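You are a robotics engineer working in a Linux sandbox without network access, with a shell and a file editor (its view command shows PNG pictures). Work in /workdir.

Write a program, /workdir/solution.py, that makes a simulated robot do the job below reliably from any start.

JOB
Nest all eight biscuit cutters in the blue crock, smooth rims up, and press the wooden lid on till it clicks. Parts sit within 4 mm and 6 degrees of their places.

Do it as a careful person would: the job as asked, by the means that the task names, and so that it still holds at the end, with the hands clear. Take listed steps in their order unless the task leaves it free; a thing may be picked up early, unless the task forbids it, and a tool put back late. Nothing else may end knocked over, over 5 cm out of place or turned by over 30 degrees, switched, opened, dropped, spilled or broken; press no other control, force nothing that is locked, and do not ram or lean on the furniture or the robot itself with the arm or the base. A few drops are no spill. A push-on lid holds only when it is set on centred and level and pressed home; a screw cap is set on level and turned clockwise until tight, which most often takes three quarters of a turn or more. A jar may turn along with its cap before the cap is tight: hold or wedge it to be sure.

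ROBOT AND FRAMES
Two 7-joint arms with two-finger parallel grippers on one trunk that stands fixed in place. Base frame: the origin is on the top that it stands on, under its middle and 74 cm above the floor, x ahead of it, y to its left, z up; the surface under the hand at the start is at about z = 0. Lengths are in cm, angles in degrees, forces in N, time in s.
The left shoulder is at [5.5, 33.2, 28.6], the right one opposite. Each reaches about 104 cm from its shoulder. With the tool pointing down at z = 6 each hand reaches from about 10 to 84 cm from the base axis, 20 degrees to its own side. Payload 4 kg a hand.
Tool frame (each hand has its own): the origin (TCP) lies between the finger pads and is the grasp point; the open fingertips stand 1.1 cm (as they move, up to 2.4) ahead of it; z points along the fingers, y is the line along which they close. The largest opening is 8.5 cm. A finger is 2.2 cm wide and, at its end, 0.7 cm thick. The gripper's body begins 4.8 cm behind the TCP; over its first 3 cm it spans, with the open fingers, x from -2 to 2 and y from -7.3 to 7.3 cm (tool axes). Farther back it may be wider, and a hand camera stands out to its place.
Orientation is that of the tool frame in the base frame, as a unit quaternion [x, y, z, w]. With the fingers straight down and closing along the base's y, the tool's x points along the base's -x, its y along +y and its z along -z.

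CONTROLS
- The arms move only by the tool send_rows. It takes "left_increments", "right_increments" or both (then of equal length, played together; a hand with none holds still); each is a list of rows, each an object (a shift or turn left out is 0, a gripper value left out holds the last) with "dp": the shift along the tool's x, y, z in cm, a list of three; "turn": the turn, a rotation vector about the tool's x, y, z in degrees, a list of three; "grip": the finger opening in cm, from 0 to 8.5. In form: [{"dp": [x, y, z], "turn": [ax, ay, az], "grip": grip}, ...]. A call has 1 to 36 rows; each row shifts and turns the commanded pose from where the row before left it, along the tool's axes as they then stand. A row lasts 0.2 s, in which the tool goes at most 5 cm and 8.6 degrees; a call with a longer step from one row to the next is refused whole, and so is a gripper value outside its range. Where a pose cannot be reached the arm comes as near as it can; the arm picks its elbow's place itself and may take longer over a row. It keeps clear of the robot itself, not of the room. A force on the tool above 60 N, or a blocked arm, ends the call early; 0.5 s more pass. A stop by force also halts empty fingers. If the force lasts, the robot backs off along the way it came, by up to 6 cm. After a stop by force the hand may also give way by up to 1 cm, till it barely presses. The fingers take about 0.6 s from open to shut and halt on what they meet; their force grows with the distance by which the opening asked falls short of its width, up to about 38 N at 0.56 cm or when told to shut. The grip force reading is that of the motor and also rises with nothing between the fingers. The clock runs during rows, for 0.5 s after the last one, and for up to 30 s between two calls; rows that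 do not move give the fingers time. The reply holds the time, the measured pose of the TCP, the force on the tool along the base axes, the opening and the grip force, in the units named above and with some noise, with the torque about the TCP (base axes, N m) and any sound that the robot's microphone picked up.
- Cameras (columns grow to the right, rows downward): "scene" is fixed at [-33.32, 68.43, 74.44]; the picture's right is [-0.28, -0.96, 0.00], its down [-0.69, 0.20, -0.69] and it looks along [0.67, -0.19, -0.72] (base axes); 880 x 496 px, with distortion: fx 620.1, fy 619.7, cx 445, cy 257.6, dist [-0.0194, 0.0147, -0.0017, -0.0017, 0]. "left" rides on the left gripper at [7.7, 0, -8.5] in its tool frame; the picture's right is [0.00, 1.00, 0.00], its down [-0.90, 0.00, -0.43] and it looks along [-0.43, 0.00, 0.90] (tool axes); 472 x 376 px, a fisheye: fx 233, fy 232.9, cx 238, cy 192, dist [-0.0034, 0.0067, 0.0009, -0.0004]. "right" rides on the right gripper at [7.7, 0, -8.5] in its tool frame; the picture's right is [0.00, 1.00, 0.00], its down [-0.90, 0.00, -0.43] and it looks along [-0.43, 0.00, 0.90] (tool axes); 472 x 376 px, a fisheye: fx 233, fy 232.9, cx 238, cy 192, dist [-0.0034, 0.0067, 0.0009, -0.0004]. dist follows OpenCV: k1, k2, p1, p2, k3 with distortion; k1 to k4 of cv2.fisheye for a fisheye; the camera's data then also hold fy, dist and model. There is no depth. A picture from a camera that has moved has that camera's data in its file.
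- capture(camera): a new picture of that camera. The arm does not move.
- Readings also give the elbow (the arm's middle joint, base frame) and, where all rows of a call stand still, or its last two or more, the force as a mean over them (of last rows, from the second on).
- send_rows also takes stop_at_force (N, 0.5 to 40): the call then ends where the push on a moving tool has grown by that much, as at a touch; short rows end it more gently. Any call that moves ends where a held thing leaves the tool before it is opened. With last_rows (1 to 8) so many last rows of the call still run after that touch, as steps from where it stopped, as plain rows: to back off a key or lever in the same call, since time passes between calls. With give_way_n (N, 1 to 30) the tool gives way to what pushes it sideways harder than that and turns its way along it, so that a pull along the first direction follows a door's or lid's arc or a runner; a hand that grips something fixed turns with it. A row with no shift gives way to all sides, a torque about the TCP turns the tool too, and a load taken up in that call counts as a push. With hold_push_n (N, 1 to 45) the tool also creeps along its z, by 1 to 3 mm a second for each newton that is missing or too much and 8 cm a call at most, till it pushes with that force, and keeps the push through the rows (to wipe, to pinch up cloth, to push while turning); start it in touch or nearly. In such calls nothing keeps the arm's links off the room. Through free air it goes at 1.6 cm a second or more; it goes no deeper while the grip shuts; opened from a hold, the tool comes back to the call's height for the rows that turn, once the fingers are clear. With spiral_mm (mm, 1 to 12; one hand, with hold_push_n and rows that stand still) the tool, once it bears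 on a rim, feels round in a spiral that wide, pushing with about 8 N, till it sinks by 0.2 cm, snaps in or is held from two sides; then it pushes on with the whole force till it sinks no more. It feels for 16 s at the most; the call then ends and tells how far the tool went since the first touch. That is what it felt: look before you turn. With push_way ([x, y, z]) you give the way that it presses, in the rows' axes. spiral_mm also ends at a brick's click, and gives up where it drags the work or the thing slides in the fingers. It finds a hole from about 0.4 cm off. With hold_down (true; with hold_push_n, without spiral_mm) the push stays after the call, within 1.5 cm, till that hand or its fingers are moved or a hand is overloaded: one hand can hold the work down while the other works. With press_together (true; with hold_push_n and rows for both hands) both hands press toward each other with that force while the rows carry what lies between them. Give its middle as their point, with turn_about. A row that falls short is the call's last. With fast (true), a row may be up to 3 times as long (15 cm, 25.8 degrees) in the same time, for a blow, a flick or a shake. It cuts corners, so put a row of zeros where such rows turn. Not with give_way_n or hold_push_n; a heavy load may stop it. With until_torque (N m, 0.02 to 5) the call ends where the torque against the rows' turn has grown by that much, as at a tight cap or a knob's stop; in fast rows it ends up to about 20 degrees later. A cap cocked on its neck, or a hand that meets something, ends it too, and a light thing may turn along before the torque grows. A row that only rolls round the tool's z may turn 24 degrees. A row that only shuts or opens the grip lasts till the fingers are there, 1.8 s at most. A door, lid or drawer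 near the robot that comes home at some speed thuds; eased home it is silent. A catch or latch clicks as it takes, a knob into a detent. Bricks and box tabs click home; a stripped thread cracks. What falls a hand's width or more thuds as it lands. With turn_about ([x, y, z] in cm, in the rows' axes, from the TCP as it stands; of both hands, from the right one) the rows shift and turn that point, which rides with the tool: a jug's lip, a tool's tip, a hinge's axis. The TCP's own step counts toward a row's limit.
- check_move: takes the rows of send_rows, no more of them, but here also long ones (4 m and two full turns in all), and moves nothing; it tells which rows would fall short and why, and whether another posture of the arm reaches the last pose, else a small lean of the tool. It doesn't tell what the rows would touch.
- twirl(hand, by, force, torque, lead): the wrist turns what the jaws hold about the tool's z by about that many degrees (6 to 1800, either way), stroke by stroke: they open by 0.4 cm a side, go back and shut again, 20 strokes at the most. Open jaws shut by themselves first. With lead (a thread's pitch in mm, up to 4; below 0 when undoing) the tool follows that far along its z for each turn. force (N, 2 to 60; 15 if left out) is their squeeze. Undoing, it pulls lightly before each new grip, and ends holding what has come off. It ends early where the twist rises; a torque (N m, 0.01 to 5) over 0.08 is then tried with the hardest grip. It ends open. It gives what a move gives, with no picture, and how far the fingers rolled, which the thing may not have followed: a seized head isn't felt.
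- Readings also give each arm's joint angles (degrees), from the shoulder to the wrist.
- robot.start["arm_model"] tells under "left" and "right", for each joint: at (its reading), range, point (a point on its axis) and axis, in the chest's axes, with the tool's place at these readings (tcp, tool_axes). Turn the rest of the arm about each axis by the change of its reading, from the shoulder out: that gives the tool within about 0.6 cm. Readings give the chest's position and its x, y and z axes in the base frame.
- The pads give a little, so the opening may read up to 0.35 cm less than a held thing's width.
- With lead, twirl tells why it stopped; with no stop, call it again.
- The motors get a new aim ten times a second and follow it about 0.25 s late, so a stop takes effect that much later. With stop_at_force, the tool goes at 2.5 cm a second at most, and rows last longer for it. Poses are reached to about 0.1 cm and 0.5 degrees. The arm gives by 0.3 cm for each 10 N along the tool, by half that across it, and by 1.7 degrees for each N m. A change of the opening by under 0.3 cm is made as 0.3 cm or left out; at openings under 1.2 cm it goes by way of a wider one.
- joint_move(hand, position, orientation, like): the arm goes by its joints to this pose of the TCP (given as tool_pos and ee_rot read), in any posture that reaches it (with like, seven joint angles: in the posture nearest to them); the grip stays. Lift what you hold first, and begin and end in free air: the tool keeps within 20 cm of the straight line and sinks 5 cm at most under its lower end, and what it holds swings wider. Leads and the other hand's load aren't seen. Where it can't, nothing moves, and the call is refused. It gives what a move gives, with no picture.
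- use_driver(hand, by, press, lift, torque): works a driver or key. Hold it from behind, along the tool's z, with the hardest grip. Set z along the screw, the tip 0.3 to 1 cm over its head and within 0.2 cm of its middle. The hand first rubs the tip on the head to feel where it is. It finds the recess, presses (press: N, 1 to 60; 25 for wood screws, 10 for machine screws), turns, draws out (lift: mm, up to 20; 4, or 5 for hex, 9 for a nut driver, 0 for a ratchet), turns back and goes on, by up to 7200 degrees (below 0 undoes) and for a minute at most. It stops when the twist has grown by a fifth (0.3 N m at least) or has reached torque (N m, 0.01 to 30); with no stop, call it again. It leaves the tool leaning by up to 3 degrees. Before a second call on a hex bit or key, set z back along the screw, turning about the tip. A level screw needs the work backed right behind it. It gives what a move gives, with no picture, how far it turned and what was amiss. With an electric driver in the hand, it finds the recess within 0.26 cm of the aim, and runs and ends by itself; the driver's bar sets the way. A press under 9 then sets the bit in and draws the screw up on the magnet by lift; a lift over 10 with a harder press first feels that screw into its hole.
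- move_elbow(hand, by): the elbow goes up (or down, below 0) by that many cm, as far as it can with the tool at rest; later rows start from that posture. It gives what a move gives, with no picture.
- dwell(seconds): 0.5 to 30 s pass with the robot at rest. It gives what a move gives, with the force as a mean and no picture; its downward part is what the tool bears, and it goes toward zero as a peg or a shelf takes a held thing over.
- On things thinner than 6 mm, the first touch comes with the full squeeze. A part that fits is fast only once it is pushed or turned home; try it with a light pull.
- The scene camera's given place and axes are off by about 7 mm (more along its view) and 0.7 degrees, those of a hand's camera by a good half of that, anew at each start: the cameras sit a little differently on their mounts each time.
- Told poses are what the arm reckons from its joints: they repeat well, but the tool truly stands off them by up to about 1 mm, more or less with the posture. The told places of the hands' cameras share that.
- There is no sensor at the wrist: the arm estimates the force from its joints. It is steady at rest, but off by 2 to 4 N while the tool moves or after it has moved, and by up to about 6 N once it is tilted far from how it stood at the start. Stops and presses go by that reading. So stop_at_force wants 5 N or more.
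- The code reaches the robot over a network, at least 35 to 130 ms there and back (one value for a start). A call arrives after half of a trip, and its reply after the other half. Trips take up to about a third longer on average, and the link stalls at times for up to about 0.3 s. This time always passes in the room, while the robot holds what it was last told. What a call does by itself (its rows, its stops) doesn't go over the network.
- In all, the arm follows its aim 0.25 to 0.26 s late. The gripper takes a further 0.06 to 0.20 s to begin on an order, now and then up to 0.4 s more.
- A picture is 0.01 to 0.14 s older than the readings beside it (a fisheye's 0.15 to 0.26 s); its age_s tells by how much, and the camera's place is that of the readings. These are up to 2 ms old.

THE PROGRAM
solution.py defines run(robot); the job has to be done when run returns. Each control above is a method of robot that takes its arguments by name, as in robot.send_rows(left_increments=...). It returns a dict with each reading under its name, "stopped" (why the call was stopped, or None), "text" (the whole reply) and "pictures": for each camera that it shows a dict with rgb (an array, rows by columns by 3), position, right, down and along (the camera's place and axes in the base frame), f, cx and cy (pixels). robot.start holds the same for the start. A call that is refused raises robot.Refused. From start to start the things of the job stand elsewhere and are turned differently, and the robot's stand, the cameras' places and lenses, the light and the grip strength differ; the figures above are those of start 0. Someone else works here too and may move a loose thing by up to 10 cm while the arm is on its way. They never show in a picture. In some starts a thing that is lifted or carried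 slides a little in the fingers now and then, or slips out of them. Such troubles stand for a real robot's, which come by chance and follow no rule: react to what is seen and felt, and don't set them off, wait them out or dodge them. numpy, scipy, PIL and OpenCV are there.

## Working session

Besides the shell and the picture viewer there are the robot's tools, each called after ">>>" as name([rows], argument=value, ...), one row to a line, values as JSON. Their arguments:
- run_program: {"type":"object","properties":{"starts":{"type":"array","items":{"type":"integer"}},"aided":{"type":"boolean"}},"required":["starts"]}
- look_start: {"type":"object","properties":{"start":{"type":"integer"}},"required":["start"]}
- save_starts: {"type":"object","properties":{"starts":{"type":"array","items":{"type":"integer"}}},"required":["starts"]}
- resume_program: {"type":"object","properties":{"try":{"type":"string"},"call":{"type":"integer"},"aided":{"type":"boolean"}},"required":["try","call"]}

Start 0 reads:
clock: 0.0
left_tool_pos: [16.44, 66.13, 27.35]
left_ee_rot: [-0.001, 1.0, -0.001, -0.001]
left_wrist_force: [0.0, 0.0, 0.0]
left_moment: [0.0, 0.0, 0.0]
left_width: 8.51
left_grip_force: 0.0
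left_joint angles: [-68.6, 7.7, 4.6, 104.7, -0.6, 67.7, -106.6]
left_elbow: [7.5, 38.49, 70.32]
right_tool_pos: [37.64, 1.02, 26.09]
right_ee_rot: [-0.001, 1.0, 0.0, 0.001]
right_wrist_force: [0.0, 0.0, 0.0]
right_moment: [0.0, 0.0, 0.0]
right_width: 8.51
right_grip_force: 0.1
right_joint angles: [46.5, 23.4, -0.6, 85.5, 0.3, 71.0, 132.9]
right_elbow: [17.89, -21.3, 67.19]
chest position: [-0.0, 0.01, 28.59]
chest axes: [[1.0, 0.0004, 0.0], [-0.0004, 1.0, 0.0], [0.0, 0.0, 1.0]]
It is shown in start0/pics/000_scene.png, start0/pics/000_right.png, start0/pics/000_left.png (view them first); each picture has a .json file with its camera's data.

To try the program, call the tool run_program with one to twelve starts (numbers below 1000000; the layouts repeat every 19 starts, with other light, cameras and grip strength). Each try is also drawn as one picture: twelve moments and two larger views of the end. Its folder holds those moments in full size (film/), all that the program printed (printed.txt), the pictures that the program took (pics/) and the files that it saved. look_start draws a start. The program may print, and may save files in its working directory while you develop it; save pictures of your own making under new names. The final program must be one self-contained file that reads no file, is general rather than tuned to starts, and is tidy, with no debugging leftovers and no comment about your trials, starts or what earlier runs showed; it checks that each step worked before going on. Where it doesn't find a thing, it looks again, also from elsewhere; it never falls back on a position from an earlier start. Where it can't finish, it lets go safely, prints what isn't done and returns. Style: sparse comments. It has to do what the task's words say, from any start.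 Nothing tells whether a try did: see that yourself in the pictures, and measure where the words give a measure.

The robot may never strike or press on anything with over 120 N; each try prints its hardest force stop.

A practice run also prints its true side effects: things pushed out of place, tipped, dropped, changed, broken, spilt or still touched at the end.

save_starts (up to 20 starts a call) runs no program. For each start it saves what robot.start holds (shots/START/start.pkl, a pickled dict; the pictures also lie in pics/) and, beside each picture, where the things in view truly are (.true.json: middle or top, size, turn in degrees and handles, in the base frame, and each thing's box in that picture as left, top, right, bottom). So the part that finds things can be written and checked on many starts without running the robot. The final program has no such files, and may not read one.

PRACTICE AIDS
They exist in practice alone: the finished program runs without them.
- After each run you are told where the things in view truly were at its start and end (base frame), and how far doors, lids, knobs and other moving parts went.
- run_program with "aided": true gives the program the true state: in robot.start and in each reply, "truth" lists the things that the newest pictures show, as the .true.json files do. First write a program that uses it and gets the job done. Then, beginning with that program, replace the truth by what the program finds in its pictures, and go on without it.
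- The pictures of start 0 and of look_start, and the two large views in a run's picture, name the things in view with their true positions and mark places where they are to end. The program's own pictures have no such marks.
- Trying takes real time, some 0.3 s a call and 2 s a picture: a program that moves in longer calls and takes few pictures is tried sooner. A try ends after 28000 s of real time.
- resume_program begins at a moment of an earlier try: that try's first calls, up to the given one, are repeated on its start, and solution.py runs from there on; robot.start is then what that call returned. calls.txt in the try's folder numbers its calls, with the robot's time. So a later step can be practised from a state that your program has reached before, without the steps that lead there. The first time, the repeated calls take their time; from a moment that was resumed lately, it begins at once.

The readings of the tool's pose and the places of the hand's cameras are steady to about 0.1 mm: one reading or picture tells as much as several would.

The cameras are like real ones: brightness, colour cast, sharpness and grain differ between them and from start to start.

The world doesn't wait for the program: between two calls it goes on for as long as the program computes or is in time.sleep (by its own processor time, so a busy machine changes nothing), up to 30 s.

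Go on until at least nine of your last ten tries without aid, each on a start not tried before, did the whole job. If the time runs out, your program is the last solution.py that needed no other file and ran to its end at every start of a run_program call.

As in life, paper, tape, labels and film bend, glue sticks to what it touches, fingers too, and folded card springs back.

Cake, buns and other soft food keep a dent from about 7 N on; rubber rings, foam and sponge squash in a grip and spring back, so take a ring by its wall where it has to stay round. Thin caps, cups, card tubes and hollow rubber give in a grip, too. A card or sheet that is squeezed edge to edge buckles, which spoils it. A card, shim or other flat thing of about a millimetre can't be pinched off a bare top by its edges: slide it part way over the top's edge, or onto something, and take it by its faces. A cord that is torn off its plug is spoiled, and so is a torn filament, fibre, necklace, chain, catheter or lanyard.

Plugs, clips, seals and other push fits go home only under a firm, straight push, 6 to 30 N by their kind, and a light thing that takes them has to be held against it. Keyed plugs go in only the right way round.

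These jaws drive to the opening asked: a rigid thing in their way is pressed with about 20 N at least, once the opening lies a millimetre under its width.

```bash
cd /workdir; ls -laR . | head -50; cat start0/pics/*.json; nproc; free -g; python3 -c "import cv2, scipy, numpy; print(cv2.__version__, scipy.__version__, numpy.__version__)"; pip list 2>/dev/null
```

```text
.:
total 16
drwxr-xr-x  4 agent agent 4096 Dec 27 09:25 .
drwxr-xr-x 22 root  root  4096 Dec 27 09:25 ..
drwxr-xr-x  2 agent agent 4096 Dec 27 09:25 pics
drwxr-xr-x  3 agent agent 4096 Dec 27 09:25 start0

./pics:
total 8
drwxr-xr-x 2 agent agent 4096 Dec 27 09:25 .
drwxr-xr-x 4 agent agent 4096 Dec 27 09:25 ..

./start0:
total 12
drwxr-xr-x 3 agent agent 4096 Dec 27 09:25 .
drwxr-xr-x 4 agent agent 4096 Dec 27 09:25 ..
drwxr-xr-x 2 agent agent 4096 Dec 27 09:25 pics

./start0/pics:
total 1240
drwxr-xr-x 2 agent agent   4096 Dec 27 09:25 .
drwxr-xr-x 3 agent agent   4096 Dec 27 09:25 ..
-rw-r--r-- 1 agent agent    269 Jan  1  1970 000_left.json
-rw-r--r-- 1 agent agent 287358 Jan  1  1970 000_left.png
-rw-r--r-- 1 agent agent    268 Jan  1  1970 000_right.json
-rw-r--r-- 1 agent agent 263466 Jan  1  1970 000_right.png
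-rw-r--r-- 1 agent agent    277 Jan  1  1970 000_scene.json
-rw-r--r-- 1 agent agent 689629 Jan  1  1970 000_scene.png
{"position": [8.75, 66.17, 35.88], "right": [-0.0004, 1.0, -0.002], "down": [0.9034, 0.0013, 0.4289], "along": [0.4289, -0.0016, -0.9034], "f": 233.0, "cx": 238.0, "cy": 192.0, "fy": 232.9, "dist": [-0.0034, 0.0067, 0.0009, -0.0004], "model": "fisheye", "age_s": 0.214}{"position": [29.94, 1.0, 34.6], "right": [-0.0005, 1.0, -0.0006], "down": [0.9025, 0.0007, 0.4308], "along": [0.4308, -0.0004, -0.9025], "f": 233.0, "cx": 238.0, "cy": 192.0, "fy": 232.9, "dist": [-0.0034, 0.0067, 0.0009, -0.0004], "model": "fisheye", "age_s": 0.229}{"position": [-33.32, 68.43, 74.44], "right": [-0.2809, -0.9597, 0.0], "down": [-0.6917, 0.2025, -0.6932], "along": [0.6652, -0.1947, -0.7208], "f": 620.1, "cx": 445.0, "cy": 257.6, "fy": 619.7, "dist": [-0.0194, 0.0147, -0.0017, -0.0017, 0], "model": "radial", "age_s": 0.052}2
               total        used        free      shared  buff/cache   available
Mem:               3           0           3           0           0           3
Swap:              0           0           0
4.12.0 1.16.1 2.3.5
```

View /workdir/start0/pics/000_scene.png

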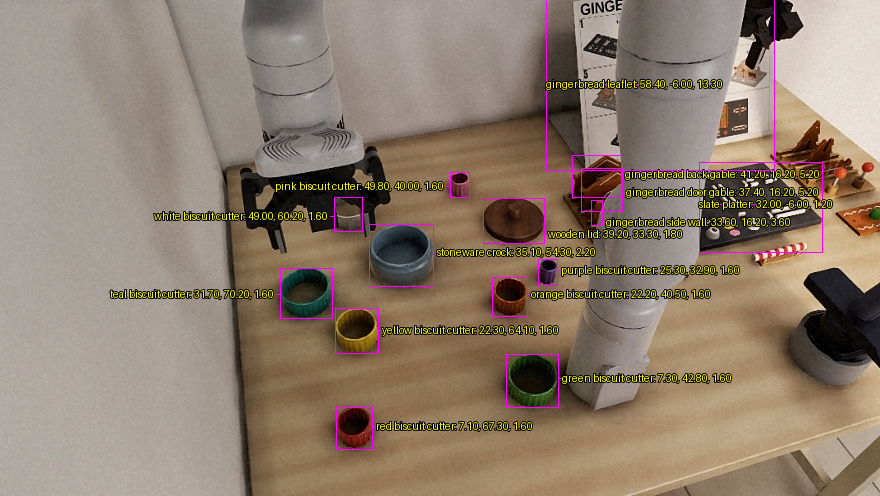

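View /workdir/start0/pics/000_right.png

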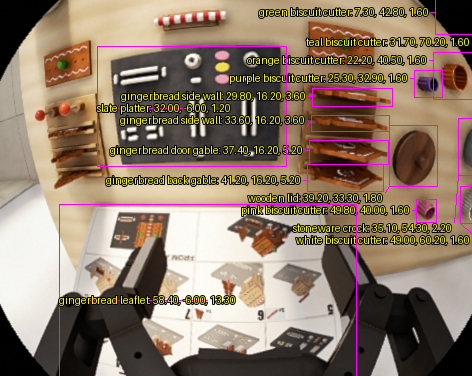

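View /workdir/start0/pics/000_left.png

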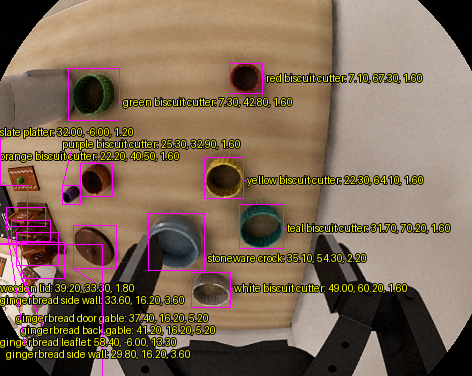

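>>> save_starts(starts=[0,1,2,3,4,5,6,7,8,9,10,11,12,13,14,15,16,17,18])

```text
shots/0: start.pkl, pics/000_scene.true.json, pics/000_right.true.json, pics/000_left.true.json
shots/1: start.pkl, pics/000_scene.true.json, pics/000_right.true.json, pics/000_left.true.json
shots/2: start.pkl, pics/000_scene.true.json, pics/000_right.true.json, pics/000_left.true.json
shots/3: start.pkl, pics/000_scene.true.json, pics/000_right.true.json, pics/000_left.true.json
shots/4: start.pkl, pics/000_scene.true.json, pics/000_right.true.json, pics/000_left.true.json
shots/5: start.pkl, pics/000_scene.true.json, pics/000_right.true.json, pics/000_left.true.json
shots/6: start.pkl, pics/000_scene.true.json, pics/000_right.true.json, pics/000_left.true.json
shots/7: start.pkl, pics/000_scene.true.json, pics/000_right.true.json, pics/000_left.true.json
shots/8: start.pkl, pics/000_scene.true.json, pics/000_right.true.json, pics/000_left.true.json
shots/9: start.pkl, pics/000_scene.true.json, pics/000_right.true.json, pics/000_left.true.json
shots/10: start.pkl, pics/000_scene.true.json, pics/000_right.true.json, pics/000_left.true.json
shots/11: start.pkl, pics/000_scene.true.json, pics/000_right.true.json, pics/000_left.true.json
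shots/12: start.pkl, pics/000_scene.true.json, pics/000_right.true.json, pics/000_left.true.json
shots/13: start.pkl, pics/000_scene.true.json, pics/000_right.true.json, pics/000_left.true.json
shots/14: start.pkl, pics/000_scene.true.json, pics/000_right.true.json, pics/000_left.true.json
shots/15: start.pkl, pics/000_scene.true.json, pics/000_right.true.json, pics/000_left.true.json
shots/16: start.pkl, pics/000_scene.true.json, pics/000_right.true.json, pics/000_left.true.json
shots/17: start.pkl, pics/000_scene.true.json, pics/000_right.true.json, pics/000_left.true.json
shots/18: start.pkl, pics/000_scene.true.json, pics/000_right.true.json, pics/000_left.true.json
```

```bash
cd /workdir; ls shots/0 shots/0/pics; cat shots/0/pics/000_scene.true.json; echo; python3 -c "
import pickle
s=pickle.load(open('shots/0/start.pkl','rb'))
for k,v in s.items():
    if k=='pictures':
        for c,p in v.items(): print(c,{a:(b if a!='rgb' else b.shape) for a,b in p.items()})
    else: print(k,repr(v))
"
```

```text
shots/0:
pics
start.pkl

shots/0/pics:
000_left.json
000_left.png
000_left.true.json
000_right.json
000_right.png
000_right.true.json
000_scene.json
000_scene.png
000_scene.true.json
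{"time_s": 0.0, "things": [{"name": "stoneware crock", "centre": [35.1, 54.3, 2.2], "size": [10.4, 10.4, 4.4], "yaw": 81.0, "tilt": 0, "foot_top_z": [0.0, 4.4], "box": [369, 224, 433, 286]}, {"name": "white biscuit cutter", "centre": [49.0, 60.2, 1.6], "size": [8.3, 8.3, 3.2], "yaw": 137.0, "tilt": 0, "foot_top_z": [0.0, 3.2], "box": [334, 197, 362, 231]}, {"name": "teal biscuit cutter", "centre": [31.7, 70.2, 1.6], "size": [7.5, 7.5, 3.2], "yaw": 90.0, "tilt": 0, "foot_top_z": [0.0, 3.2], "box": [280, 268, 332, 318]}, {"name": "green biscuit cutter", "centre": [7.3, 42.8, 1.6], "size": [6.7, 6.6, 3.2], "yaw": -176.0, "tilt": 0, "foot_top_z": [0.0, 3.2], "box": [506, 354, 558, 407]}, {"name": "yellow biscuit cutter", "centre": [22.3, 64.1, 1.6], "size": [5.9, 5.9, 3.2], "yaw": 107.0, "tilt": 0, "foot_top_z": [0.0, 3.2], "box": [335, 308, 378, 353]}, {"name": "orange biscuit cutter", "centre": [22.2, 40.5, 1.6], "size": [5.1, 5.0, 3.2], "yaw": 141.0, "tilt": 0, "foot_top_z": [0.0, 3.2], "box": [492, 277, 527, 316]}, {"name": "red biscuit cutter", "centre": [7.1, 67.3, 1.6], "size": [4.3, 4.3, 3.2], "yaw": 140.0, "tilt": 0, "foot_top_z": [0.0, 3.2], "box": [336, 407, 372, 449]}, {"name": "pink biscuit cutter", "centre": [49.8, 40.0, 1.6], "size": [3.5, 3.4, 3.2], "yaw": -14.0, "tilt": 0, "foot_top_z": [0.0, 3.2], "box": [450, 172, 469, 197]}, {"name": "purple biscuit cutter", "centre": [25.3, 32.9, 1.6], "size": [2.7, 2.7, 3.2], "yaw": -165.0, "tilt": 0, "foot_top_z": [0.0, 3.2], "box": [538, 259, 557, 285]}, {"name": "wooden lid", "centre": [39.2, 33.3, 1.8], "size": [10.5, 10.5, 3.6], "yaw": 161.0, "tilt": 0, "foot_top_z": [0.0, 3.6], "box": [483, 198, 544, 243]}, {"name": "gingerbread door gable", "centre": [37.4, 16.2, 5.2], "size": [11.8, 0.6, 8.7], "yaw": -90.0, "tilt":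 0, "foot_top_z": [0.8, 9.5], "box": [581, 168, 622, 211]}, {"name": "gingerbread back gable", "centre": [41.2, 16.2, 5.2], "size": [11.8, 0.6, 8.7], "yaw": -90.0, "tilt": 0, "foot_top_z": [0.8, 9.5], "box": [572, 155, 621, 197]}, {"name": "slate platter", "centre": [32.0, -6.0, 1.2], "size": [25.0, 17.0, 2.4], "yaw": -90.0, "tilt": 0, "foot_top_z": [0.0, 2.4], "box": [699, 162, 822, 252]}, {"name": "gingerbread side wall", "centre": [33.6, 16.2, 3.6], "size": [10.0, 0.6, 5.6], "yaw": -90.0, "tilt": 0, "foot_top_z": [0.8, 6.4], "box": [591, 200, 602, 225]}, {"name": "gingerbread leaflet", "centre": [58.4, -6.0, 13.3], "size": [42.0, 19.3, 26.5], "yaw": -90.0, "tilt": 0, "foot_top_z": [0.0, 26.5], "box": [546, -1, 774, 170]}, {"name": "gingerbread side wall", "centre": [29.8, 16.2, 3.6], "size": [10.0, 0.6, 5.6], "yaw": -90.0, "tilt": 0, "foot_top_z": [0.8, 6.4]}]}
stopped None
text 'clock: 0.0\nleft_tool_pos: [16.44, 66.13, 27.35]\nleft_ee_rot: [-0.001, 1.0, -0.001, -0.001]\nleft_wrist_force: [0.0, 0.0, 0.0]\nleft_moment: [0.0, 0.0, 0.0]\nleft_width: 8.51\nleft_grip_force: 0.0\nleft_joint angles: [-68.6, 7.7, 4.6, 104.7, -0.6, 67.7, -106.6]\nleft_elbow: [7.5, 38.49, 70.32]\nright_tool_pos: [37.64, 1.02, 26.09]\nright_ee_rot: [-0.001, 1.0, 0.0, 0.001]\nright_wrist_force: [0.0, 0.0, 0.0]\nright_moment: [0.0, 0.0, 0.0]\nright_width: 8.51\nright_grip_force: 0.1\nright_joint angles: [46.5, 23.4, -0.6, 85.5, 0.3, 71.0, 132.9]\nright_elbow: [17.89, -21.3, 67.19]\nchest position: [-0.0, 0.01, 28.59]\nchest axes: [[1.0, 0.0004, 0.0], [-0.0004, 1.0, 0.0], [0.0, 0.0, 1.0]]'
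clock 0.0
left_tool_pos [16.44, 66.13, 27.35]
left_ee_rot [-0.001, 1.0, -0.001, -0.001]
left_wrist_force [0.0, 0.0, 0.0]
left_moment [0.0, 0.0, 0.0]
left_width 8.51
left_grip_force 0.0
left_joint angles [-68.6, 7.7, 4.6, 104.7, -0.6, 67.7, -106.6]
left_elbow [7.5, 38.49, 70.32]
right_tool_pos [37.64, 1.02, 26.09]
right_ee_rot [-0.001, 1.0, 0.0, 0.001]
right_wrist_force [0.0, 0.0, 0.0]
right_moment [0.0, 0.0, 0.0]
right_width 8.51
right_grip_force 0.1
right_joint angles [46.5, 23.4, -0.6, 85.5, 0.3, 71.0, 132.9]
right_elbow [17.89, -21.3, 67.19]
chest position [-0.0, 0.01, 28.59]
chest axes [[1.0, 0.0004, 0.0], [-0.0004, 1.0, 0.0], [0.0, 0.0, 1.0]]
scene {'position': array([-33.32,  68.43,  74.44]), 'right': array([-0.2809, -0.9597,  0.    ]), 'down': array([-0.6917,  0.2025, -0.6932]), 'along': array([ 0.6652, -0.1947, -0.7208]), 'f': 620.1, 'cx': 445.0, 'cy': 257.6, 'fy': 619.7, 'dist': array([-0.0194,  0.0147, -0.0017, -0.0017,  0.    ]), 'model': 'radial', 'age_s': 0.052, 'rgb': (496, 880, 3)}
right {'position': array([29.94,  1.  , 34.6 ]), 'right': array([-5.e-04,  1.e+00, -6.e-04]), 'down': array([9.025e-01, 7.000e-04, 4.308e-01]), 'along': array([ 4.308e-01, -4.000e-04, -9.025e-01]), 'f': 233.0, 'cx': 238.0, 'cy': 192.0, 'fy': 232.9, 'dist': array([-0.0034,  0.0067,  0.0009, -0.0004]), 'model': 'fisheye', 'age_s': 0.229, 'rgb': (376, 472, 3)}
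left {'position': array([ 8.75, 66.17, 35.88]), 'right': array([-4.e-04,  1.e+00, -2.e-03]), 'down': array([0.9034, 0.0013, 0.4289]), 'along': array([ 0.4289, -0.0016, -0.9034]), 'f': 233.0, 'cx': 238.0, 'cy': 192.0, 'fy': 232.9, 'dist': array([-0.0034,  0.0067,  0.0009, -0.0004]), 'model': 'fisheye', 'age_s': 0.214, 'rgb': (376, 472, 3)}
arm_model {'left': {'at': [-68.63, 7.68, 4.59, 104.72, -0.62, 67.73, -106.63], 'range': [[-175.0, 175.0], [-126.0, 126.0], [-175.0, 175.0], [2.0, 145.0], [-175.0, 175.0], [-117.0, 117.0], [-175.0, 175.0]], 'point': [[6.0, 33.0, -12.83], [5.5, 33.2, 0.0], [5.93, 36.05, 20.85], [7.56, 38.48, 41.7], [13.67, 56.77, 33.76], [16.48, 66.15, 29.73], [16.48, 66.12, 12.98]], 'axis': [[0.0, 0.0, -1.0], [-0.9312, 0.3645, 0.0], [0.0487, 0.1244, 0.991], [-0.9571, 0.2894, 0.0107], [0.2638, 0.8863, -0.3805], [-0.9584, 0.2855, 0.0008], [-0.0012, -0.0014, -1.0]], 'slides': [False, False, False, False, False, False, False], 'tcp': [16.46, 66.1, -1.22], 'tool_axes': [[-1.0, -0.0007, 0.0012], [-0.0007, 1.0, -0.0014], [-0.0012, -0.0014, -1.0]]}, 'right': {'at': [46.54, 23.35, -0.56, 85.54, 0.27, 71.05, 132.91], 'range': [[-175.0, 175.0], [-126.0, 126.0], [-175.0, 175.0], [2.0, 145.0], [-175.0, 175.0], [-117.0, 117.0], [-175.0, 175.0]], 'point': [[6.0, -33.0, -12.83], [6.39, -33.37, 0.0], [12.59, -27.76, 19.32], [17.86, -21.27, 38.64], [30.81, -6.38, 31.89], [37.61, 0.98, 28.46], [37.62, 1.0, 11.71]], 'axis': [[0.0, 0.0, 1.0], [-0.7259, 0.6879, 0.0], [-0.2727, -0.2877, -0.9181], [-0.732, 0.6813, 0.0039], [-0.6437, -0.6934, 0.3238], [-0.7331, 0.6801, -0.0006], [-0.0012, -0.0004, 1.0]], 'slides': [False, False, False, False, False, False, False], 'tcp': [37.64, 1.0, -2.49], 'tool_axes': [[-1.0, -0.0009, -0.0012], [-0.0009, 1.0, 0.0004], [0.0012, 0.0004, -1.0]]}}
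```

```bash
cd /workdir; cat > lay.py <<'E'
import json,pickle,sys
for s in range(19):
    T={}
    for c in ['scene','left','right']:
        for t in json.load(open(f'shots/{s}/pics/000_{c}.true.json'))['things']:
            T.setdefault(t['name'],t)
    st=pickle.load(open(f'shots/{s}/start.pkl','rb'))
    print('==',s,st['left_tool_pos'],st['right_tool_pos'],st['scene']['position'],st['chest position'], st['left_ee_rot'])
    for n,t in T.items():
        if 'gingerbread' in n and 'leaflet' not in n: continue
        print('   ',n,t['centre'],t['size'],t['tilt'],t['foot_top_z'],{k:v for k,v in t.items() if k not in('name','centre','size','yaw','tilt','foot_top_z','box')})
E
python3 lay.py
```

```text
Traceback (most recent call last):
  File "/workdir/lay.py", line 8, in <module>
    print('==',s,st['left_tool_pos'],st['right_tool_pos'],st['scene']['position'],st['chest position'], st['left_ee_rot'])
                                                          ~~^^^^^^^^^
KeyError: 'scene'
```

```bash
cd /workdir; mkdir -p v; python3 -c "
import pickle,cv2,numpy as np
for g in range(4):
    ims=[]
    for s in range(g*6,min(g*6+6,19)):
        st=pickle.load(open(f'shots/{s}/start.pkl','rb'))
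        im=st['scene']['rgb'][:,:,::-1].copy(); cv2.putText(im,str(s),(10,40),0,1.2,(0,0,255),2); ims.append(im)
    while len(ims)<6: ims.append(ims[0]*0)
    cv2.imwrite(f'v/sc{g}.png',np.vstack([np.hstack(ims[i:i+2]) for i in (0,2,4)]))
"
```

```text
Traceback (most recent call last):
  File "<string>", line 7, in <module>
    im=st['scene']['rgb'][:,:,::-1].copy(); cv2.putText(im,str(s),(10,40),0,1.2,(0,0,255),2); ims.append(im)
       ~~^^^^^^^^^
KeyError: 'scene'
```

```bash
cd /workdir; sed -i "s/st\['scene'\]/st['pictures']['scene']/" lay.py; python3 lay.py
```

```text
== 0 [16.44, 66.13, 27.35] [37.64, 1.02, 26.09] [-33.32  68.43  74.44] [-0.0, 0.01, 28.59] [-0.001, 1.0, -0.001, -0.001]
    stoneware crock [35.1, 54.3, 2.2] [10.4, 10.4, 4.4] 0 [0.0, 4.4] {}
    white biscuit cutter [49.0, 60.2, 1.6] [8.3, 8.3, 3.2] 0 [0.0, 3.2] {}
    teal biscuit cutter [31.7, 70.2, 1.6] [7.5, 7.5, 3.2] 0 [0.0, 3.2] {}
    green biscuit cutter [7.3, 42.8, 1.6] [6.7, 6.6, 3.2] 0 [0.0, 3.2] {}
    yellow biscuit cutter [22.3, 64.1, 1.6] [5.9, 5.9, 3.2] 0 [0.0, 3.2] {}
    orange biscuit cutter [22.2, 40.5, 1.6] [5.1, 5.0, 3.2] 0 [0.0, 3.2] {}
    red biscuit cutter [7.1, 67.3, 1.6] [4.3, 4.3, 3.2] 0 [0.0, 3.2] {}
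    pink biscuit cutter [49.8, 40.0, 1.6] [3.5, 3.4, 3.2] 0 [0.0, 3.2] {}
    purple biscuit cutter [25.3, 32.9, 1.6] [2.7, 2.7, 3.2] 0 [0.0, 3.2] {}
    wooden lid [39.2, 33.3, 1.8] [10.5, 10.5, 3.6] 0 [0.0, 3.6] {}
    slate platter [32.0, -6.0, 1.2] [25.0, 17.0, 2.4] 0 [0.0, 2.4] {}
    gingerbread leaflet [58.4, -6.0, 13.3] [42.0, 19.3, 26.5] 0 [0.0, 26.5] {}
== 1 [38.99, 43.04, 31.49] [37.49, 3.27, 27.34] [ 42.25 -49.58  57.65] [-0.01, 0.0, 28.59] [0.0, 1.0, 0.0, 0.0]
    stoneware crock [34.9, 25.6, 2.2] [10.4, 10.4, 4.4] 0 [0.0, 4.4] {}
    white biscuit cutter [57.2, 28.3, 1.6] [8.3, 8.3, 3.2] 0 [0.0, 3.2] {}
    teal biscuit cutter [39.0, 42.4, 1.6] [7.5, 7.5, 3.2] 0 [0.0, 3.2] {}
    green biscuit cutter [37.1, 10.3, 1.6] [6.7, 6.6, 3.2] 0 [0.0, 3.2] {}
    yellow biscuit cutter [25.5, 38.5, 1.6] [5.9, 5.9, 3.2] 0 [0.0, 3.2] {}
    orange biscuit cutter [18.0, 19.7, 1.6] [5.1, 5.0, 3.2] 0 [0.0, 3.2] {}
    red biscuit cutter [41.4, 1.4, 1.6] [4.3, 4.3, 3.2] 0 [0.0, 3.2] {}
    pink biscuit cutter [18.3, 33.7, 1.6] [3.5, 3.4, 3.2] 0 [0.0, 3.2] {}
    purple biscuit cutter [30.8, 2.7, 1.6] [2.7, 2.7, 3.2] 0 [0.0, 3.2] {}
    wooden lid [50.5, 12.4, 1.8] [10.5, 10.5, 3.6] 0 [0.0, 3.6] {}
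    wall biscuit holder [40.5, -13.8, 0.9] [12.4, 14.5, 1.7] 0 [0.0, 1.7] {}
== 2 [40.6, 47.82, 33.71] [37.43, 3.67, 27.25] [ 52.28 -71.27  76.76] [0.0, -0.0, 28.59] [-0.001, 1.0, 0.0, 0.0]
    stoneware crock [43.7, 26.5, 2.2] [10.4, 10.4, 4.4] 0 [0.0, 4.4] {}
    white biscuit cutter [57.8, 38.3, 1.6] [8.3, 8.3, 3.2] 0 [0.0, 3.2] {}
    teal biscuit cutter [45.5, 41.1, 1.6] [7.5, 7.5, 3.2] 0 [0.0, 3.2] {}
    green biscuit cutter [35.6, 12.6, 1.6] [6.7, 6.6, 3.2] 0 [0.0, 3.2] {}
    yellow biscuit cutter [42.7, 51.5, 1.6] [5.9, 5.9, 3.2] 0 [0.0, 3.2] {}
    orange biscuit cutter [25.9, 18.4, 1.6] [5.1, 5.0, 3.2] 0 [0.0, 3.2] {}
    red biscuit cutter [19.2, 49.4, 1.6] [4.3, 4.3, 3.2] 0 [0.0, 3.2] {}
    pink biscuit cutter [16.6, 34.7, 1.6] [3.5, 3.4, 3.2] 0 [0.0, 3.2] {}
    purple biscuit cutter [34.2, 24.1, 1.6] [2.7, 2.7, 3.2] 0 [0.0, 3.2] {}
    wooden lid [60.1, 21.0, 1.8] [10.5, 10.5, 3.6] 0 [0.0, 3.6] {}
    wall biscuit holder [40.5, -8.8, 0.9] [12.4, 14.5, 1.7] 0 [0.0, 1.7] {}
== 3 [30.59, 34.43, 33.89] [37.59, -0.93, 28.98] [ 43.03 -70.98 102.58] [-0.0, -0.0, 28.58] [-0.001, 1.0, 0.0, 0.001]
    stoneware crock [35.1, 13.3, 2.2] [10.4, 10.4, 4.4] 0 [0.0, 4.4] {}
    white biscuit cutter [58.8, 21.0, 1.6] [8.3, 8.3, 3.2] 0 [0.0, 3.2] {}
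    teal biscuit cutter [45.4, 28.3, 1.6] [7.5, 7.5, 3.2] 0 [0.0, 3.2] {}
    green biscuit cutter [23.1, 3.5, 1.6] [6.7, 6.6, 3.2] 0 [0.0, 3.2] {}
    yellow biscuit cutter [21.1, 22.6, 1.6] [5.9, 5.9, 3.2] 0 [0.0, 3.2] {}
    orange biscuit cutter [31.0, -5.9, 1.6] [5.1, 5.0, 3.2] 0 [0.0, 3.2] {}
    red biscuit cutter [21.6, 11.7, 1.6] [4.3, 4.3, 3.2] 0 [0.0, 3.2] {}
    pink biscuit cutter [31.3, 39.9, 1.6] [3.5, 3.4, 3.2] 0 [0.0, 3.2] {}
    purple biscuit cutter [42.2, -0.2, 1.6] [2.7, 2.7, 3.2] 0 [0.0, 3.2] {}
    wooden lid [58.5, 3.2, 1.8] [10.5, 10.5, 3.6] 0 [0.0, 3.6] {}
    wall biscuit holder [40.5, -18.8, 0.9] [12.4, 14.5, 1.7] 0 [0.0, 1.7] {}
== 4 [28.14, 36.31, 31.12] [37.3, 5.36, 25.75] [ 57.24 -50.46  64.09] [0.0, -0.01, 28.57] [0.0, 1.0, 0.0, 0.0]
    stoneware crock [36.2, 13.0, 2.2] [10.4, 10.4, 4.4] 0 [0.0, 4.4] {}
    white biscuit cutter [49.3, 34.7, 1.6] [8.3, 8.3, 3.2] 0 [0.0, 3.2] {}
    teal biscuit cutter [32.7, 29.3, 1.6] [7.5, 7.5, 3.2] 0 [0.0, 3.2] {}
    green biscuit cutter [33.5, -0.9, 1.6] [6.7, 6.6, 3.2] 0 [0.0, 3.2] {}
    yellow biscuit cutter [37.3, 40.3, 1.6] [5.9, 5.9, 3.2] 0 [0.0, 3.2] {}
    orange biscuit cutter [19.5, 6.4, 1.6] [5.1, 5.0, 3.2] 0 [0.0, 3.2] {}
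    red biscuit cutter [43.2, 1.1, 1.6] [4.3, 4.3, 3.2] 0 [0.0, 3.2] {}
    pink biscuit cutter [22.0, 26.9, 1.6] [3.5, 3.4, 3.2] 0 [0.0, 3.2] {}
    purple biscuit cutter [14.4, 14.8, 1.6] [2.7, 2.7, 3.2] 0 [0.0, 3.2] {}
    wooden lid [60.6, 3.3, 1.8] [10.5, 10.5, 3.6] 0 [0.0, 3.6] {}
    wall biscuit holder [40.5, -18.8, 0.9] [12.4, 14.5, 1.7] 0 [0.0, 1.7] {}
== 5 [30.13, 34.76, 24.81] [37.11, 6.04, 31.87] [ 36.82 -44.47  77.32] [0.0, 0.0, 28.57] [0.0, 1.0, 0.0, 0.0]
    stoneware crock [36.2, 20.3, 2.2] [10.4, 10.4, 4.4] 0 [0.0, 4.4] {}
    white biscuit cutter [50.0, 14.2, 1.6] [8.3, 8.3, 3.2] 0 [0.0, 3.2] {}
    teal biscuit cutter [19.6, 40.4, 1.6] [7.5, 7.5, 3.2] 0 [0.0, 3.2] {}
    green biscuit cutter [25.1, 19.7, 1.6] [6.7, 6.6, 3.2] 0 [0.0, 3.2] {}
    yellow biscuit cutter [47.8, 28.0, 1.6] [5.9, 5.9, 3.2] 0 [0.0, 3.2] {}
    orange biscuit cutter [31.9, 5.3, 1.6] [5.1, 5.0, 3.2] 0 [0.0, 3.2] {}
    red biscuit cutter [26.1, -4.7, 1.6] [4.3, 4.3, 3.2] 0 [0.0, 3.2] {}
    pink biscuit cutter [32.6, 32.4, 1.6] [3.5, 3.4, 3.2] 0 [0.0, 3.2] {}
    purple biscuit cutter [19.0, 31.8, 1.6] [2.7, 2.7, 3.2] 0 [0.0, 3.2] {}
    wooden lid [47.5, -1.5, 1.8] [10.5, 10.5, 3.6] 0 [0.0, 3.6] {}
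    wall biscuit holder [40.5, -18.8, 0.9] [12.4, 14.5, 1.7] 0 [0.0, 1.7] {}
== 6 [27.11, 37.11, 27.76] [37.61, 1.03, 28.28] [ 56.12 -85.46  83.89] [0.01, 0.02, 28.58] [0.0, 1.0, -0.001, 0.0]
    stoneware crock [39.0, 21.0, 2.2] [10.4, 10.4, 4.4] 0 [0.0, 4.4] {}
    white biscuit cutter [58.4, 23.1, 1.6] [8.3, 8.3, 3.2] 0 [0.0, 3.2] {}
    teal biscuit cutter [37.7, 39.1, 1.6] [7.5, 7.5, 3.2] 0 [0.0, 3.2] {}
    green biscuit cutter [40.1, -3.4, 1.6] [6.7, 6.6, 3.2] 0 [0.0, 3.2] {}
    yellow biscuit cutter [17.2, 37.8, 1.6] [5.9, 5.9, 3.2] 0 [0.0, 3.2] {}
    orange biscuit cutter [27.1, 3.5, 1.6] [5.1, 5.0, 3.2] 0 [0.0, 3.2] {}
    red biscuit cutter [26.1, 18.6, 1.6] [4.3, 4.3, 3.2] 0 [0.0, 3.2] {}
    pink biscuit cutter [25.3, 31.3, 1.6] [3.5, 3.4, 3.2] 0 [0.0, 3.2] {}
    purple biscuit cutter [19.6, 1.9, 1.6] [2.7, 2.7, 3.2] 0 [0.0, 3.2] {}
    wooden lid [55.8, -1.5, 1.8] [10.5, 10.5, 3.6] 0 [0.0, 3.6] {}
    wall biscuit holder [40.5, -18.8, 0.9] [12.4, 14.5, 1.7] 0 [0.0, 1.7] {}
== 7 [31.37, 33.6, 34.3] [37.37, 4.51, 34.99] [ 47.64 -38.99  78.22] [-0.0, 0.01, 28.58] [0.0, 1.0, 0.0, 0.0]
    stoneware crock [30.2, 16.6, 2.2] [10.4, 10.4, 4.4] 0 [0.0, 4.4] {}
    white biscuit cutter [17.6, 27.1, 1.6] [8.3, 8.3, 3.2] 0 [0.0, 3.2] {}
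    teal biscuit cutter [43.6, 14.8, 1.6] [7.5, 7.5, 3.2] 0 [0.0, 3.2] {}
    green biscuit cutter [55.2, 14.7, 1.6] [6.7, 6.6, 3.2] 0 [0.0, 3.2] {}
    yellow biscuit cutter [43.5, 37.9, 1.6] [5.9, 5.9, 3.2] 0 [0.0, 3.2] {}
    orange biscuit cutter [31.9, 6.4, 1.6] [5.1, 5.0, 3.2] 0 [0.0, 3.2] {}
    red biscuit cutter [51.7, 24.7, 1.6] [4.3, 4.3, 3.2] 0 [0.0, 3.2] {}
    pink biscuit cutter [14.0, 10.3, 1.6] [3.5, 3.4, 3.2] 0 [0.0, 3.2] {}
    purple biscuit cutter [21.9, 1.8, 1.6] [2.7, 2.7, 3.2] 0 [0.0, 3.2] {}
    wooden lid [53.2, 0.6, 1.8] [10.5, 10.5, 3.6] 0 [0.0, 3.6] {}
    wall biscuit holder [40.5, -18.8, 0.9] [12.4, 14.5, 1.7] 0 [0.0, 1.7] {}
== 8 [43.24, 45.39, 25.3] [37.56, 2.02, 30.15] [ 60.25 -21.25  75.92] [-0.01, -0.03, 28.57] [0.0, 1.0, 0.0, 0.0]
    stoneware crock [35.5, 21.8, 2.2] [10.4, 10.4, 4.4] 0 [0.0, 4.4] {}
    white biscuit cutter [51.9, 29.7, 1.6] [8.3, 8.3, 3.2] 0 [0.0, 3.2] {}
    teal biscuit cutter [47.3, 42.1, 1.6] [7.5, 7.5, 3.2] 0 [0.0, 3.2] {}
    green biscuit cutter [24.9, 5.4, 1.6] [6.7, 6.6, 3.2] 0 [0.0, 3.2] {}
    yellow biscuit cutter [30.3, 35.0, 1.6] [5.9, 5.9, 3.2] 0 [0.0, 3.2] {}
    orange biscuit cutter [39.4, 10.6, 1.6] [5.1, 5.0, 3.2] 0 [0.0, 3.2] {}
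    red biscuit cutter [31.1, 44.6, 1.6] [4.3, 4.3, 3.2] 0 [0.0, 3.2] {}
    pink biscuit cutter [37.2, 52.0, 1.6] [3.5, 3.4, 3.2] 0 [0.0, 3.2] {}
    purple biscuit cutter [22.5, 39.9, 1.6] [2.7, 2.7, 3.2] 0 [0.0, 3.2] {}
    wooden lid [49.5, 16.5, 1.8] [10.5, 10.5, 3.6] 0 [0.0, 3.6] {}
    wall biscuit holder [40.5, -8.8, 0.9] [12.4, 14.5, 1.7] 0 [0.0, 1.7] {}
== 9 [25.64, 38.2, 25.66] [37.16, 6.01, 27.83] [ 26.84 -65.79 104.62] [-0.0, 0.02, 28.58] [-0.001, 1.0, 0.0, 0.0]
    stoneware crock [35.4, 12.9, 2.2] [10.4, 10.4, 4.4] 0 [0.0, 4.4] {}
    white biscuit cutter [56.3, 21.5, 1.6] [8.3, 8.3, 3.2] 0 [0.0, 3.2] {}
    teal biscuit cutter [19.9, 17.6, 1.6] [7.5, 7.5, 3.2] 0 [0.0, 3.2] {}
    green biscuit cutter [43.2, 25.0, 1.6] [6.7, 6.6, 3.2] 0 [0.0, 3.2] {}
    yellow biscuit cutter [31.5, 35.8, 1.6] [5.9, 5.9, 3.2] 0 [0.0, 3.2] {}
    orange biscuit cutter [37.5, -0.7, 1.6] [5.1, 5.0, 3.2] 0 [0.0, 3.2] {}
    red biscuit cutter [32.9, 24.0, 1.6] [4.3, 4.3, 3.2] 0 [0.0, 3.2] {}
    pink biscuit cutter [19.1, 5.5, 1.6] [3.5, 3.4, 3.2] 0 [0.0, 3.2] {}
    purple biscuit cutter [23.2, 33.3, 1.6] [2.7, 2.7, 3.2] 0 [0.0, 3.2] {}
    wooden lid [55.3, 5.4, 1.8] [10.5, 10.5, 3.6] 0 [0.0, 3.6] {}
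    wall biscuit holder [40.5, -18.8, 0.9] [12.4, 14.5, 1.7] 0 [0.0, 1.7] {}
== 10 [21.07, 31.16, 30.28] [37.21, 4.85, 30.12] [ 29.32 -36.03  81.68] [0.01, 0.0, 28.57] [0.0, 1.0, 0.0, 0.0]
    stoneware crock [20.6, 35.7, 2.2] [10.4, 10.4, 4.4] 0 [0.0, 4.4] {}
    white biscuit cutter [45.0, 23.6, 1.6] [8.3, 8.3, 3.2] 0 [0.0, 3.2] {}
    teal biscuit cutter [43.0, 37.7, 1.6] [7.5, 7.5, 3.2] 0 [0.0, 3.2] {}
    green biscuit cutter [39.2, 9.6, 1.6] [6.7, 6.6, 3.2] 0 [0.0, 3.2] {}
    yellow biscuit cutter [24.3, 18.9, 1.6] [5.9, 5.9, 3.2] 0 [0.0, 3.2] {}
    orange biscuit cutter [27.2, -2.4, 1.6] [5.1, 5.0, 3.2] 0 [0.0, 3.2] {}
    red biscuit cutter [33.7, 21.2, 1.6] [4.3, 4.3, 3.2] 0 [0.0, 3.2] {}
    pink biscuit cutter [18.5, 7.3, 1.6] [3.5, 3.4, 3.2] 0 [0.0, 3.2] {}
    purple biscuit cutter [28.4, 27.0, 1.6] [2.7, 2.7, 3.2] 0 [0.0, 3.2] {}
    wooden lid [52.0, 3.9, 1.8] [10.5, 10.5, 3.6] 0 [0.0, 3.6] {}
    wall biscuit holder [40.5, -13.8, 0.9] [12.4, 14.5, 1.7] 0 [0.0, 1.7] {}
== 11 [23.76, 29.19, 33.63] [37.55, 1.83, 33.89] [ 25.81 -49.1   70.07] [-0.01, 0.0, 28.58] [0.0, 1.0, 0.0, 0.0]
    stoneware crock [36.2, 13.7, 2.2] [10.4, 10.4, 4.4] 0 [0.0, 4.4] {}
    white biscuit cutter [51.8, 29.3, 1.6] [8.3, 8.3, 3.2] 0 [0.0, 3.2] {}
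    teal biscuit cutter [36.0, 33.5, 1.6] [7.5, 7.5, 3.2] 0 [0.0, 3.2] {}
    green biscuit cutter [17.8, 5.0, 1.6] [6.7, 6.6, 3.2] 0 [0.0, 3.2] {}
    yellow biscuit cutter [15.9, 29.1, 1.6] [5.9, 5.9, 3.2] 0 [0.0, 3.2] {}
    orange biscuit cutter [29.8, -5.0, 1.6] [5.1, 5.0, 3.2] 0 [0.0, 3.2] {}
    red biscuit cutter [26.3, 38.9, 1.6] [4.3, 4.3, 3.2] 0 [0.0, 3.2] {}
    pink biscuit cutter [21.9, 18.6, 1.6] [3.5, 3.4, 3.2] 0 [0.0, 3.2] {}
    purple biscuit cutter [44.8, 20.8, 1.6] [2.7, 2.7, 3.2] 0 [0.0, 3.2] {}
    wooden lid [54.5, 9.0, 1.8] [10.5, 10.5, 3.6] 0 [0.0, 3.6] {}
    wall biscuit holder [40.5, -18.8, 0.9] [12.4, 14.5, 1.7] 0 [0.0, 1.7] {}
== 12 [24.3, 28.73, 27.49] [37.63, 1.23, 27.09] [ 56.14 -57.45 106.22] [0.01, -0.01, 28.58] [0.0, 1.0, 0.0, 0.0]
    stoneware crock [42.1, 14.5, 2.2] [10.4, 10.4, 4.4] 0 [0.0, 4.4] {}
    white biscuit cutter [59.4, 31.2, 1.6] [8.3, 8.3, 3.2] 0 [0.0, 3.2] {}
    teal biscuit cutter [36.8, 37.1, 1.6] [7.5, 7.5, 3.2] 0 [0.0, 3.2] {}
    green biscuit cutter [22.8, 2.1, 1.6] [6.7, 6.6, 3.2] 0 [0.0, 3.2] {}
    yellow biscuit cutter [24.8, 38.3, 1.6] [5.9, 5.9, 3.2] 0 [0.0, 3.2] {}
    orange biscuit cutter [36.4, -4.9, 1.6] [5.1, 5.0, 3.2] 0 [0.0, 3.2] {}
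    red biscuit cutter [44.5, 26.3, 1.6] [4.3, 4.3, 3.2] 0 [0.0, 3.2] {}
    pink biscuit cutter [14.4, 16.3, 1.6] [3.5, 3.4, 3.2] 0 [0.0, 3.2] {}
    purple biscuit cutter [20.8, 21.6, 1.6] [2.7, 2.7, 3.2] 0 [0.0, 3.2] {}
    wooden lid [51.9, -0.6, 1.8] [10.5, 10.5, 3.6] 0 [0.0, 3.6] {}
    wall biscuit holder [40.5, -18.8, 0.9] [12.4, 14.5, 1.7] 0 [0.0, 1.7] {}
== 13 [37.75, 56.05, 35.44] [37.37, 4.12, 35.46] [59.34 -9.89 80.23] [-0.0, 0.01, 28.58] [0.001, 1.0, -0.001, 0.0]
    stoneware crock [33.7, 41.5, 2.2] [10.4, 10.4, 4.4] 0 [0.0, 4.4] {}
    white biscuit cutter [52.5, 39.1, 1.6] [8.3, 8.3, 3.2] 0 [0.0, 3.2] {}
    teal biscuit cutter [42.8, 56.1, 1.6] [7.5, 7.5, 3.2] 0 [0.0, 3.2] {}
    green biscuit cutter [35.4, 14.4, 1.6] [6.7, 6.6, 3.2] 0 [0.0, 3.2] {}
    yellow biscuit cutter [24.9, 52.7, 1.6] [5.9, 5.9, 3.2] 0 [0.0, 3.2] {}
    orange biscuit cutter [30.6, 30.4, 1.6] [5.1, 5.0, 3.2] 0 [0.0, 3.2] {}
    red biscuit cutter [18.6, 39.7, 1.6] [4.3, 4.3, 3.2] 0 [0.0, 3.2] {}
    pink biscuit cutter [11.7, 47.2, 1.6] [3.5, 3.4, 3.2] 0 [0.0, 3.2] {}
    purple biscuit cutter [25.2, 13.4, 1.6] [2.7, 2.7, 3.2] 0 [0.0, 3.2] {}
    wooden lid [50.0, 17.3, 1.8] [10.5, 10.5, 3.6] 0 [0.0, 3.6] {}
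    wall biscuit holder [40.5, 1.2, 0.9] [12.4, 14.5, 1.7] 0 [0.0, 1.7] {}
== 14 [26.7, 37.44, 31.96] [37.56, 0.08, 32.04] [  43.43 -101.06  123.63] [-0.02, -0.01, 28.57] [0.0, 1.0, 0.0, 0.0]
    stoneware crock [33.8, 18.3, 2.2] [10.4, 10.4, 4.4] 0 [0.0, 4.4] {}
    white biscuit cutter [54.6, 31.8, 1.6] [8.3, 8.3, 3.2] 0 [0.0, 3.2] {}
    teal biscuit cutter [39.7, 34.4, 1.6] [7.5, 7.5, 3.2] 0 [0.0, 3.2] {}
    green biscuit cutter [49.9, -3.0, 1.6] [6.7, 6.6, 3.2] 0 [0.0, 3.2] {}
    yellow biscuit cutter [29.5, 34.1, 1.6] [5.9, 5.9, 3.2] 0 [0.0, 3.2] {}
    orange biscuit cutter [25.8, -6.1, 1.6] [5.1, 5.0, 3.2] 0 [0.0, 3.2] {}
    red biscuit cutter [20.1, 38.8, 1.6] [4.3, 4.3, 3.2] 0 [0.0, 3.2] {}
    pink biscuit cutter [40.1, 4.8, 1.6] [3.5, 3.4, 3.2] 0 [0.0, 3.2] {}
    purple biscuit cutter [10.0, 21.4, 1.6] [2.7, 2.7, 3.2] 0 [0.0, 3.2] {}
    wooden lid [59.9, 12.1, 1.8] [10.5, 10.5, 3.6] 0 [0.0, 3.6] {}
    wall biscuit holder [40.5, -18.8, 0.9] [12.4, 14.5, 1.7] 0 [0.0, 1.7] {}
== 15 [42.22, 54.84, 35.27] [37.59, 1.7, 33.56] [  58.29 -103.81   99.74] [0.01, -0.0, 28.59] [0.001, 1.0, 0.0, 0.0]
    stoneware crock [10.0, 64.4, 2.2] [10.4, 10.4, 4.4] 0 [0.0, 4.4] {}
    white biscuit cutter [51.7, 57.4, 1.6] [8.3, 8.3, 3.2] 0 [0.0, 3.2] {}
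    teal biscuit cutter [37.2, 54.4, 1.6] [7.5, 7.5, 3.2] 0 [0.0, 3.2] {}
    green biscuit cutter [54.4, 43.1, 1.6] [6.7, 6.6, 3.2] 0 [0.0, 3.2] {}
    yellow biscuit cutter [22.7, 62.4, 1.6] [5.9, 5.9, 3.2] 0 [0.0, 3.2] {}
    orange biscuit cutter [20.4, 39.0, 1.6] [5.1, 5.0, 3.2] 0 [0.0, 3.2] {}
    red biscuit cutter [31.9, 30.8, 1.6] [4.3, 4.3, 3.2] 0 [0.0, 3.2] {}
    pink biscuit cutter [40.8, 64.2, 1.6] [3.5, 3.4, 3.2] 0 [0.0, 3.2] {}
    purple biscuit cutter [33.5, 41.2, 1.6] [2.7, 2.7, 3.2] 0 [0.0, 3.2] {}
    wooden lid [53.7, 29.8, 1.8] [10.5, 10.5, 3.6] 0 [0.0, 3.6] {}
    wall biscuit holder [40.5, 11.2, 0.9] [12.4, 14.5, 1.7] 0 [0.0, 1.7] {}
    slate platter [37.0, -11.0, 1.2] [25.0, 17.0, 2.4] 0 [0.0, 2.4] {}
== 16 [25.86, 38.0, 30.01] [37.25, 5.39, 32.46] [ 52.95 -42.22  80.91] [-0.0, 0.0, 28.6] [0.0, 1.0, 0.0, 0.0]
    stoneware crock [33.6, 16.8, 2.2] [10.4, 10.4, 4.4] 0 [0.0, 4.4] {}
    white biscuit cutter [48.8, 21.9, 1.6] [8.3, 8.3, 3.2] 0 [0.0, 3.2] {}
    teal biscuit cutter [16.6, 29.8, 1.6] [7.5, 7.5, 3.2] 0 [0.0, 3.2] {}
    green biscuit cutter [28.9, 2.9, 1.6] [6.7, 6.6, 3.2] 0 [0.0, 3.2] {}
    yellow biscuit cutter [34.0, 37.5, 1.6] [5.9, 5.9, 3.2] 0 [0.0, 3.2] {}
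    orange biscuit cutter [33.5, 28.6, 1.6] [5.1, 5.0, 3.2] 0 [0.0, 3.2] {}
    red biscuit cutter [17.4, 10.7, 1.6] [4.3, 4.3, 3.2] 0 [0.0, 3.2] {}
    pink biscuit cutter [42.2, 7.1, 1.6] [3.5, 3.4, 3.2] 0 [0.0, 3.2] {}
    purple biscuit cutter [22.6, -4.8, 1.6] [2.7, 2.7, 3.2] 0 [0.0, 3.2] {}
    wooden lid [54.7, -1.0, 1.8] [10.5, 10.5, 3.6] 0 [0.0, 3.6] {}
    wall biscuit holder [40.5, -18.8, 0.9] [12.4, 14.5, 1.7] 0 [0.0, 1.7] {}
== 17 [20.5, 31.55, 30.16] [37.1, 6.17, 29.98] [  61.26 -100.8   123.92] [0.01, -0.01, 28.57] [-0.001, 1.0, 0.0, 0.0]
    stoneware crock [37.7, 20.2, 2.2] [10.4, 10.4, 4.4] 0 [0.0, 4.4] {}
    white biscuit cutter [58.4, 30.9, 1.6] [8.3, 8.3, 3.2] 0 [0.0, 3.2] {}
    teal biscuit cutter [31.9, 36.8, 1.6] [7.5, 7.5, 3.2] 0 [0.0, 3.2] {}
    green biscuit cutter [25.0, 14.7, 1.6] [6.7, 6.6, 3.2] 0 [0.0, 3.2] {}
    yellow biscuit cutter [16.1, 23.8, 1.6] [5.9, 5.9, 3.2] 0 [0.0, 3.2] {}
    orange biscuit cutter [25.7, 25.6, 1.6] [5.1, 5.0, 3.2] 0 [0.0, 3.2] {}
    red biscuit cutter [30.5, -1.2, 1.6] [4.3, 4.3, 3.2] 0 [0.0, 3.2] {}
    pink biscuit cutter [25.0, 7.0, 1.6] [3.5, 3.4, 3.2] 0 [0.0, 3.2] {}
    purple biscuit cutter [16.1, 3.7, 1.6] [2.7, 2.7, 3.2] 0 [0.0, 3.2] {}
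    wooden lid [54.9, 4.7, 1.8] [10.5, 10.5, 3.6] 0 [0.0, 3.6] {}
    wall biscuit holder [40.5, -18.8, 0.9] [12.4, 14.5, 1.7] 0 [0.0, 1.7] {}
== 18 [44.26, 56.42, 33.88] [37.58, 1.24, 26.76] [ 59.03 -13.28  82.51] [-0.01, -0.01, 28.58] [0.0, 1.0, 0.0, 0.0]
    stoneware crock [37.6, 39.6, 2.2] [10.4, 10.4, 4.4] 0 [0.0, 4.4] {}
    white biscuit cutter [56.5, 47.4, 1.6] [8.3, 8.3, 3.2] 0 [0.0, 3.2] {}
    teal biscuit cutter [33.0, 57.4, 1.6] [7.5, 7.5, 3.2] 0 [0.0, 3.2] {}
    green biscuit cutter [31.7, 27.0, 1.6] [6.7, 6.6, 3.2] 0 [0.0, 3.2] {}
    yellow biscuit cutter [15.2, 56.6, 1.6] [5.9, 5.9, 3.2] 0 [0.0, 3.2] {}
    orange biscuit cutter [27.0, 44.0, 1.6] [5.1, 5.0, 3.2] 0 [0.0, 3.2] {}
    red biscuit cutter [43.2, 57.9, 1.6] [4.3, 4.3, 3.2] 0 [0.0, 3.2] {}
    pink biscuit cutter [20.9, 30.5, 1.6] [3.5, 3.4, 3.2] 0 [0.0, 3.2] {}
    purple biscuit cutter [48.0, 42.2, 1.6] [2.7, 2.7, 3.2] 0 [0.0, 3.2] {}
    wooden lid [53.5, 30.8, 1.8] [10.5, 10.5, 3.6] 0 [0.0, 3.6] {}
    wall biscuit holder [40.5, 11.2, 0.9] [12.4, 14.5, 1.7] 0 [0.0, 1.7] {}
    slate platter [37.0, -11.0, 1.2] [25.0, 17.0, 2.4] 0 [0.0, 2.4] {}
```

```bash
cd /workdir; mkdir -p v; python3 -c "
import pickle,cv2,numpy as np
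for g in range(4):
    ims=[]
    for s in range(g*6,min(g*6+6,19)):
        st=pickle.load(open(f'shots/{s}/start.pkl','rb'))
        im=st['pictures']['scene']['rgb'][:,:,::-1].copy(); cv2.putText(im,str(s),(10,40),0,1.2,(0,0,255),2); ims.append(im)
    while len(ims)<6: ims.append(ims[0]*0)
    cv2.imwrite(f'v/sc{g}.png',np.vstack([np.hstack(ims[i:i+2]) for i in (0,2,4)]))
"
```

```text
(no output)
```

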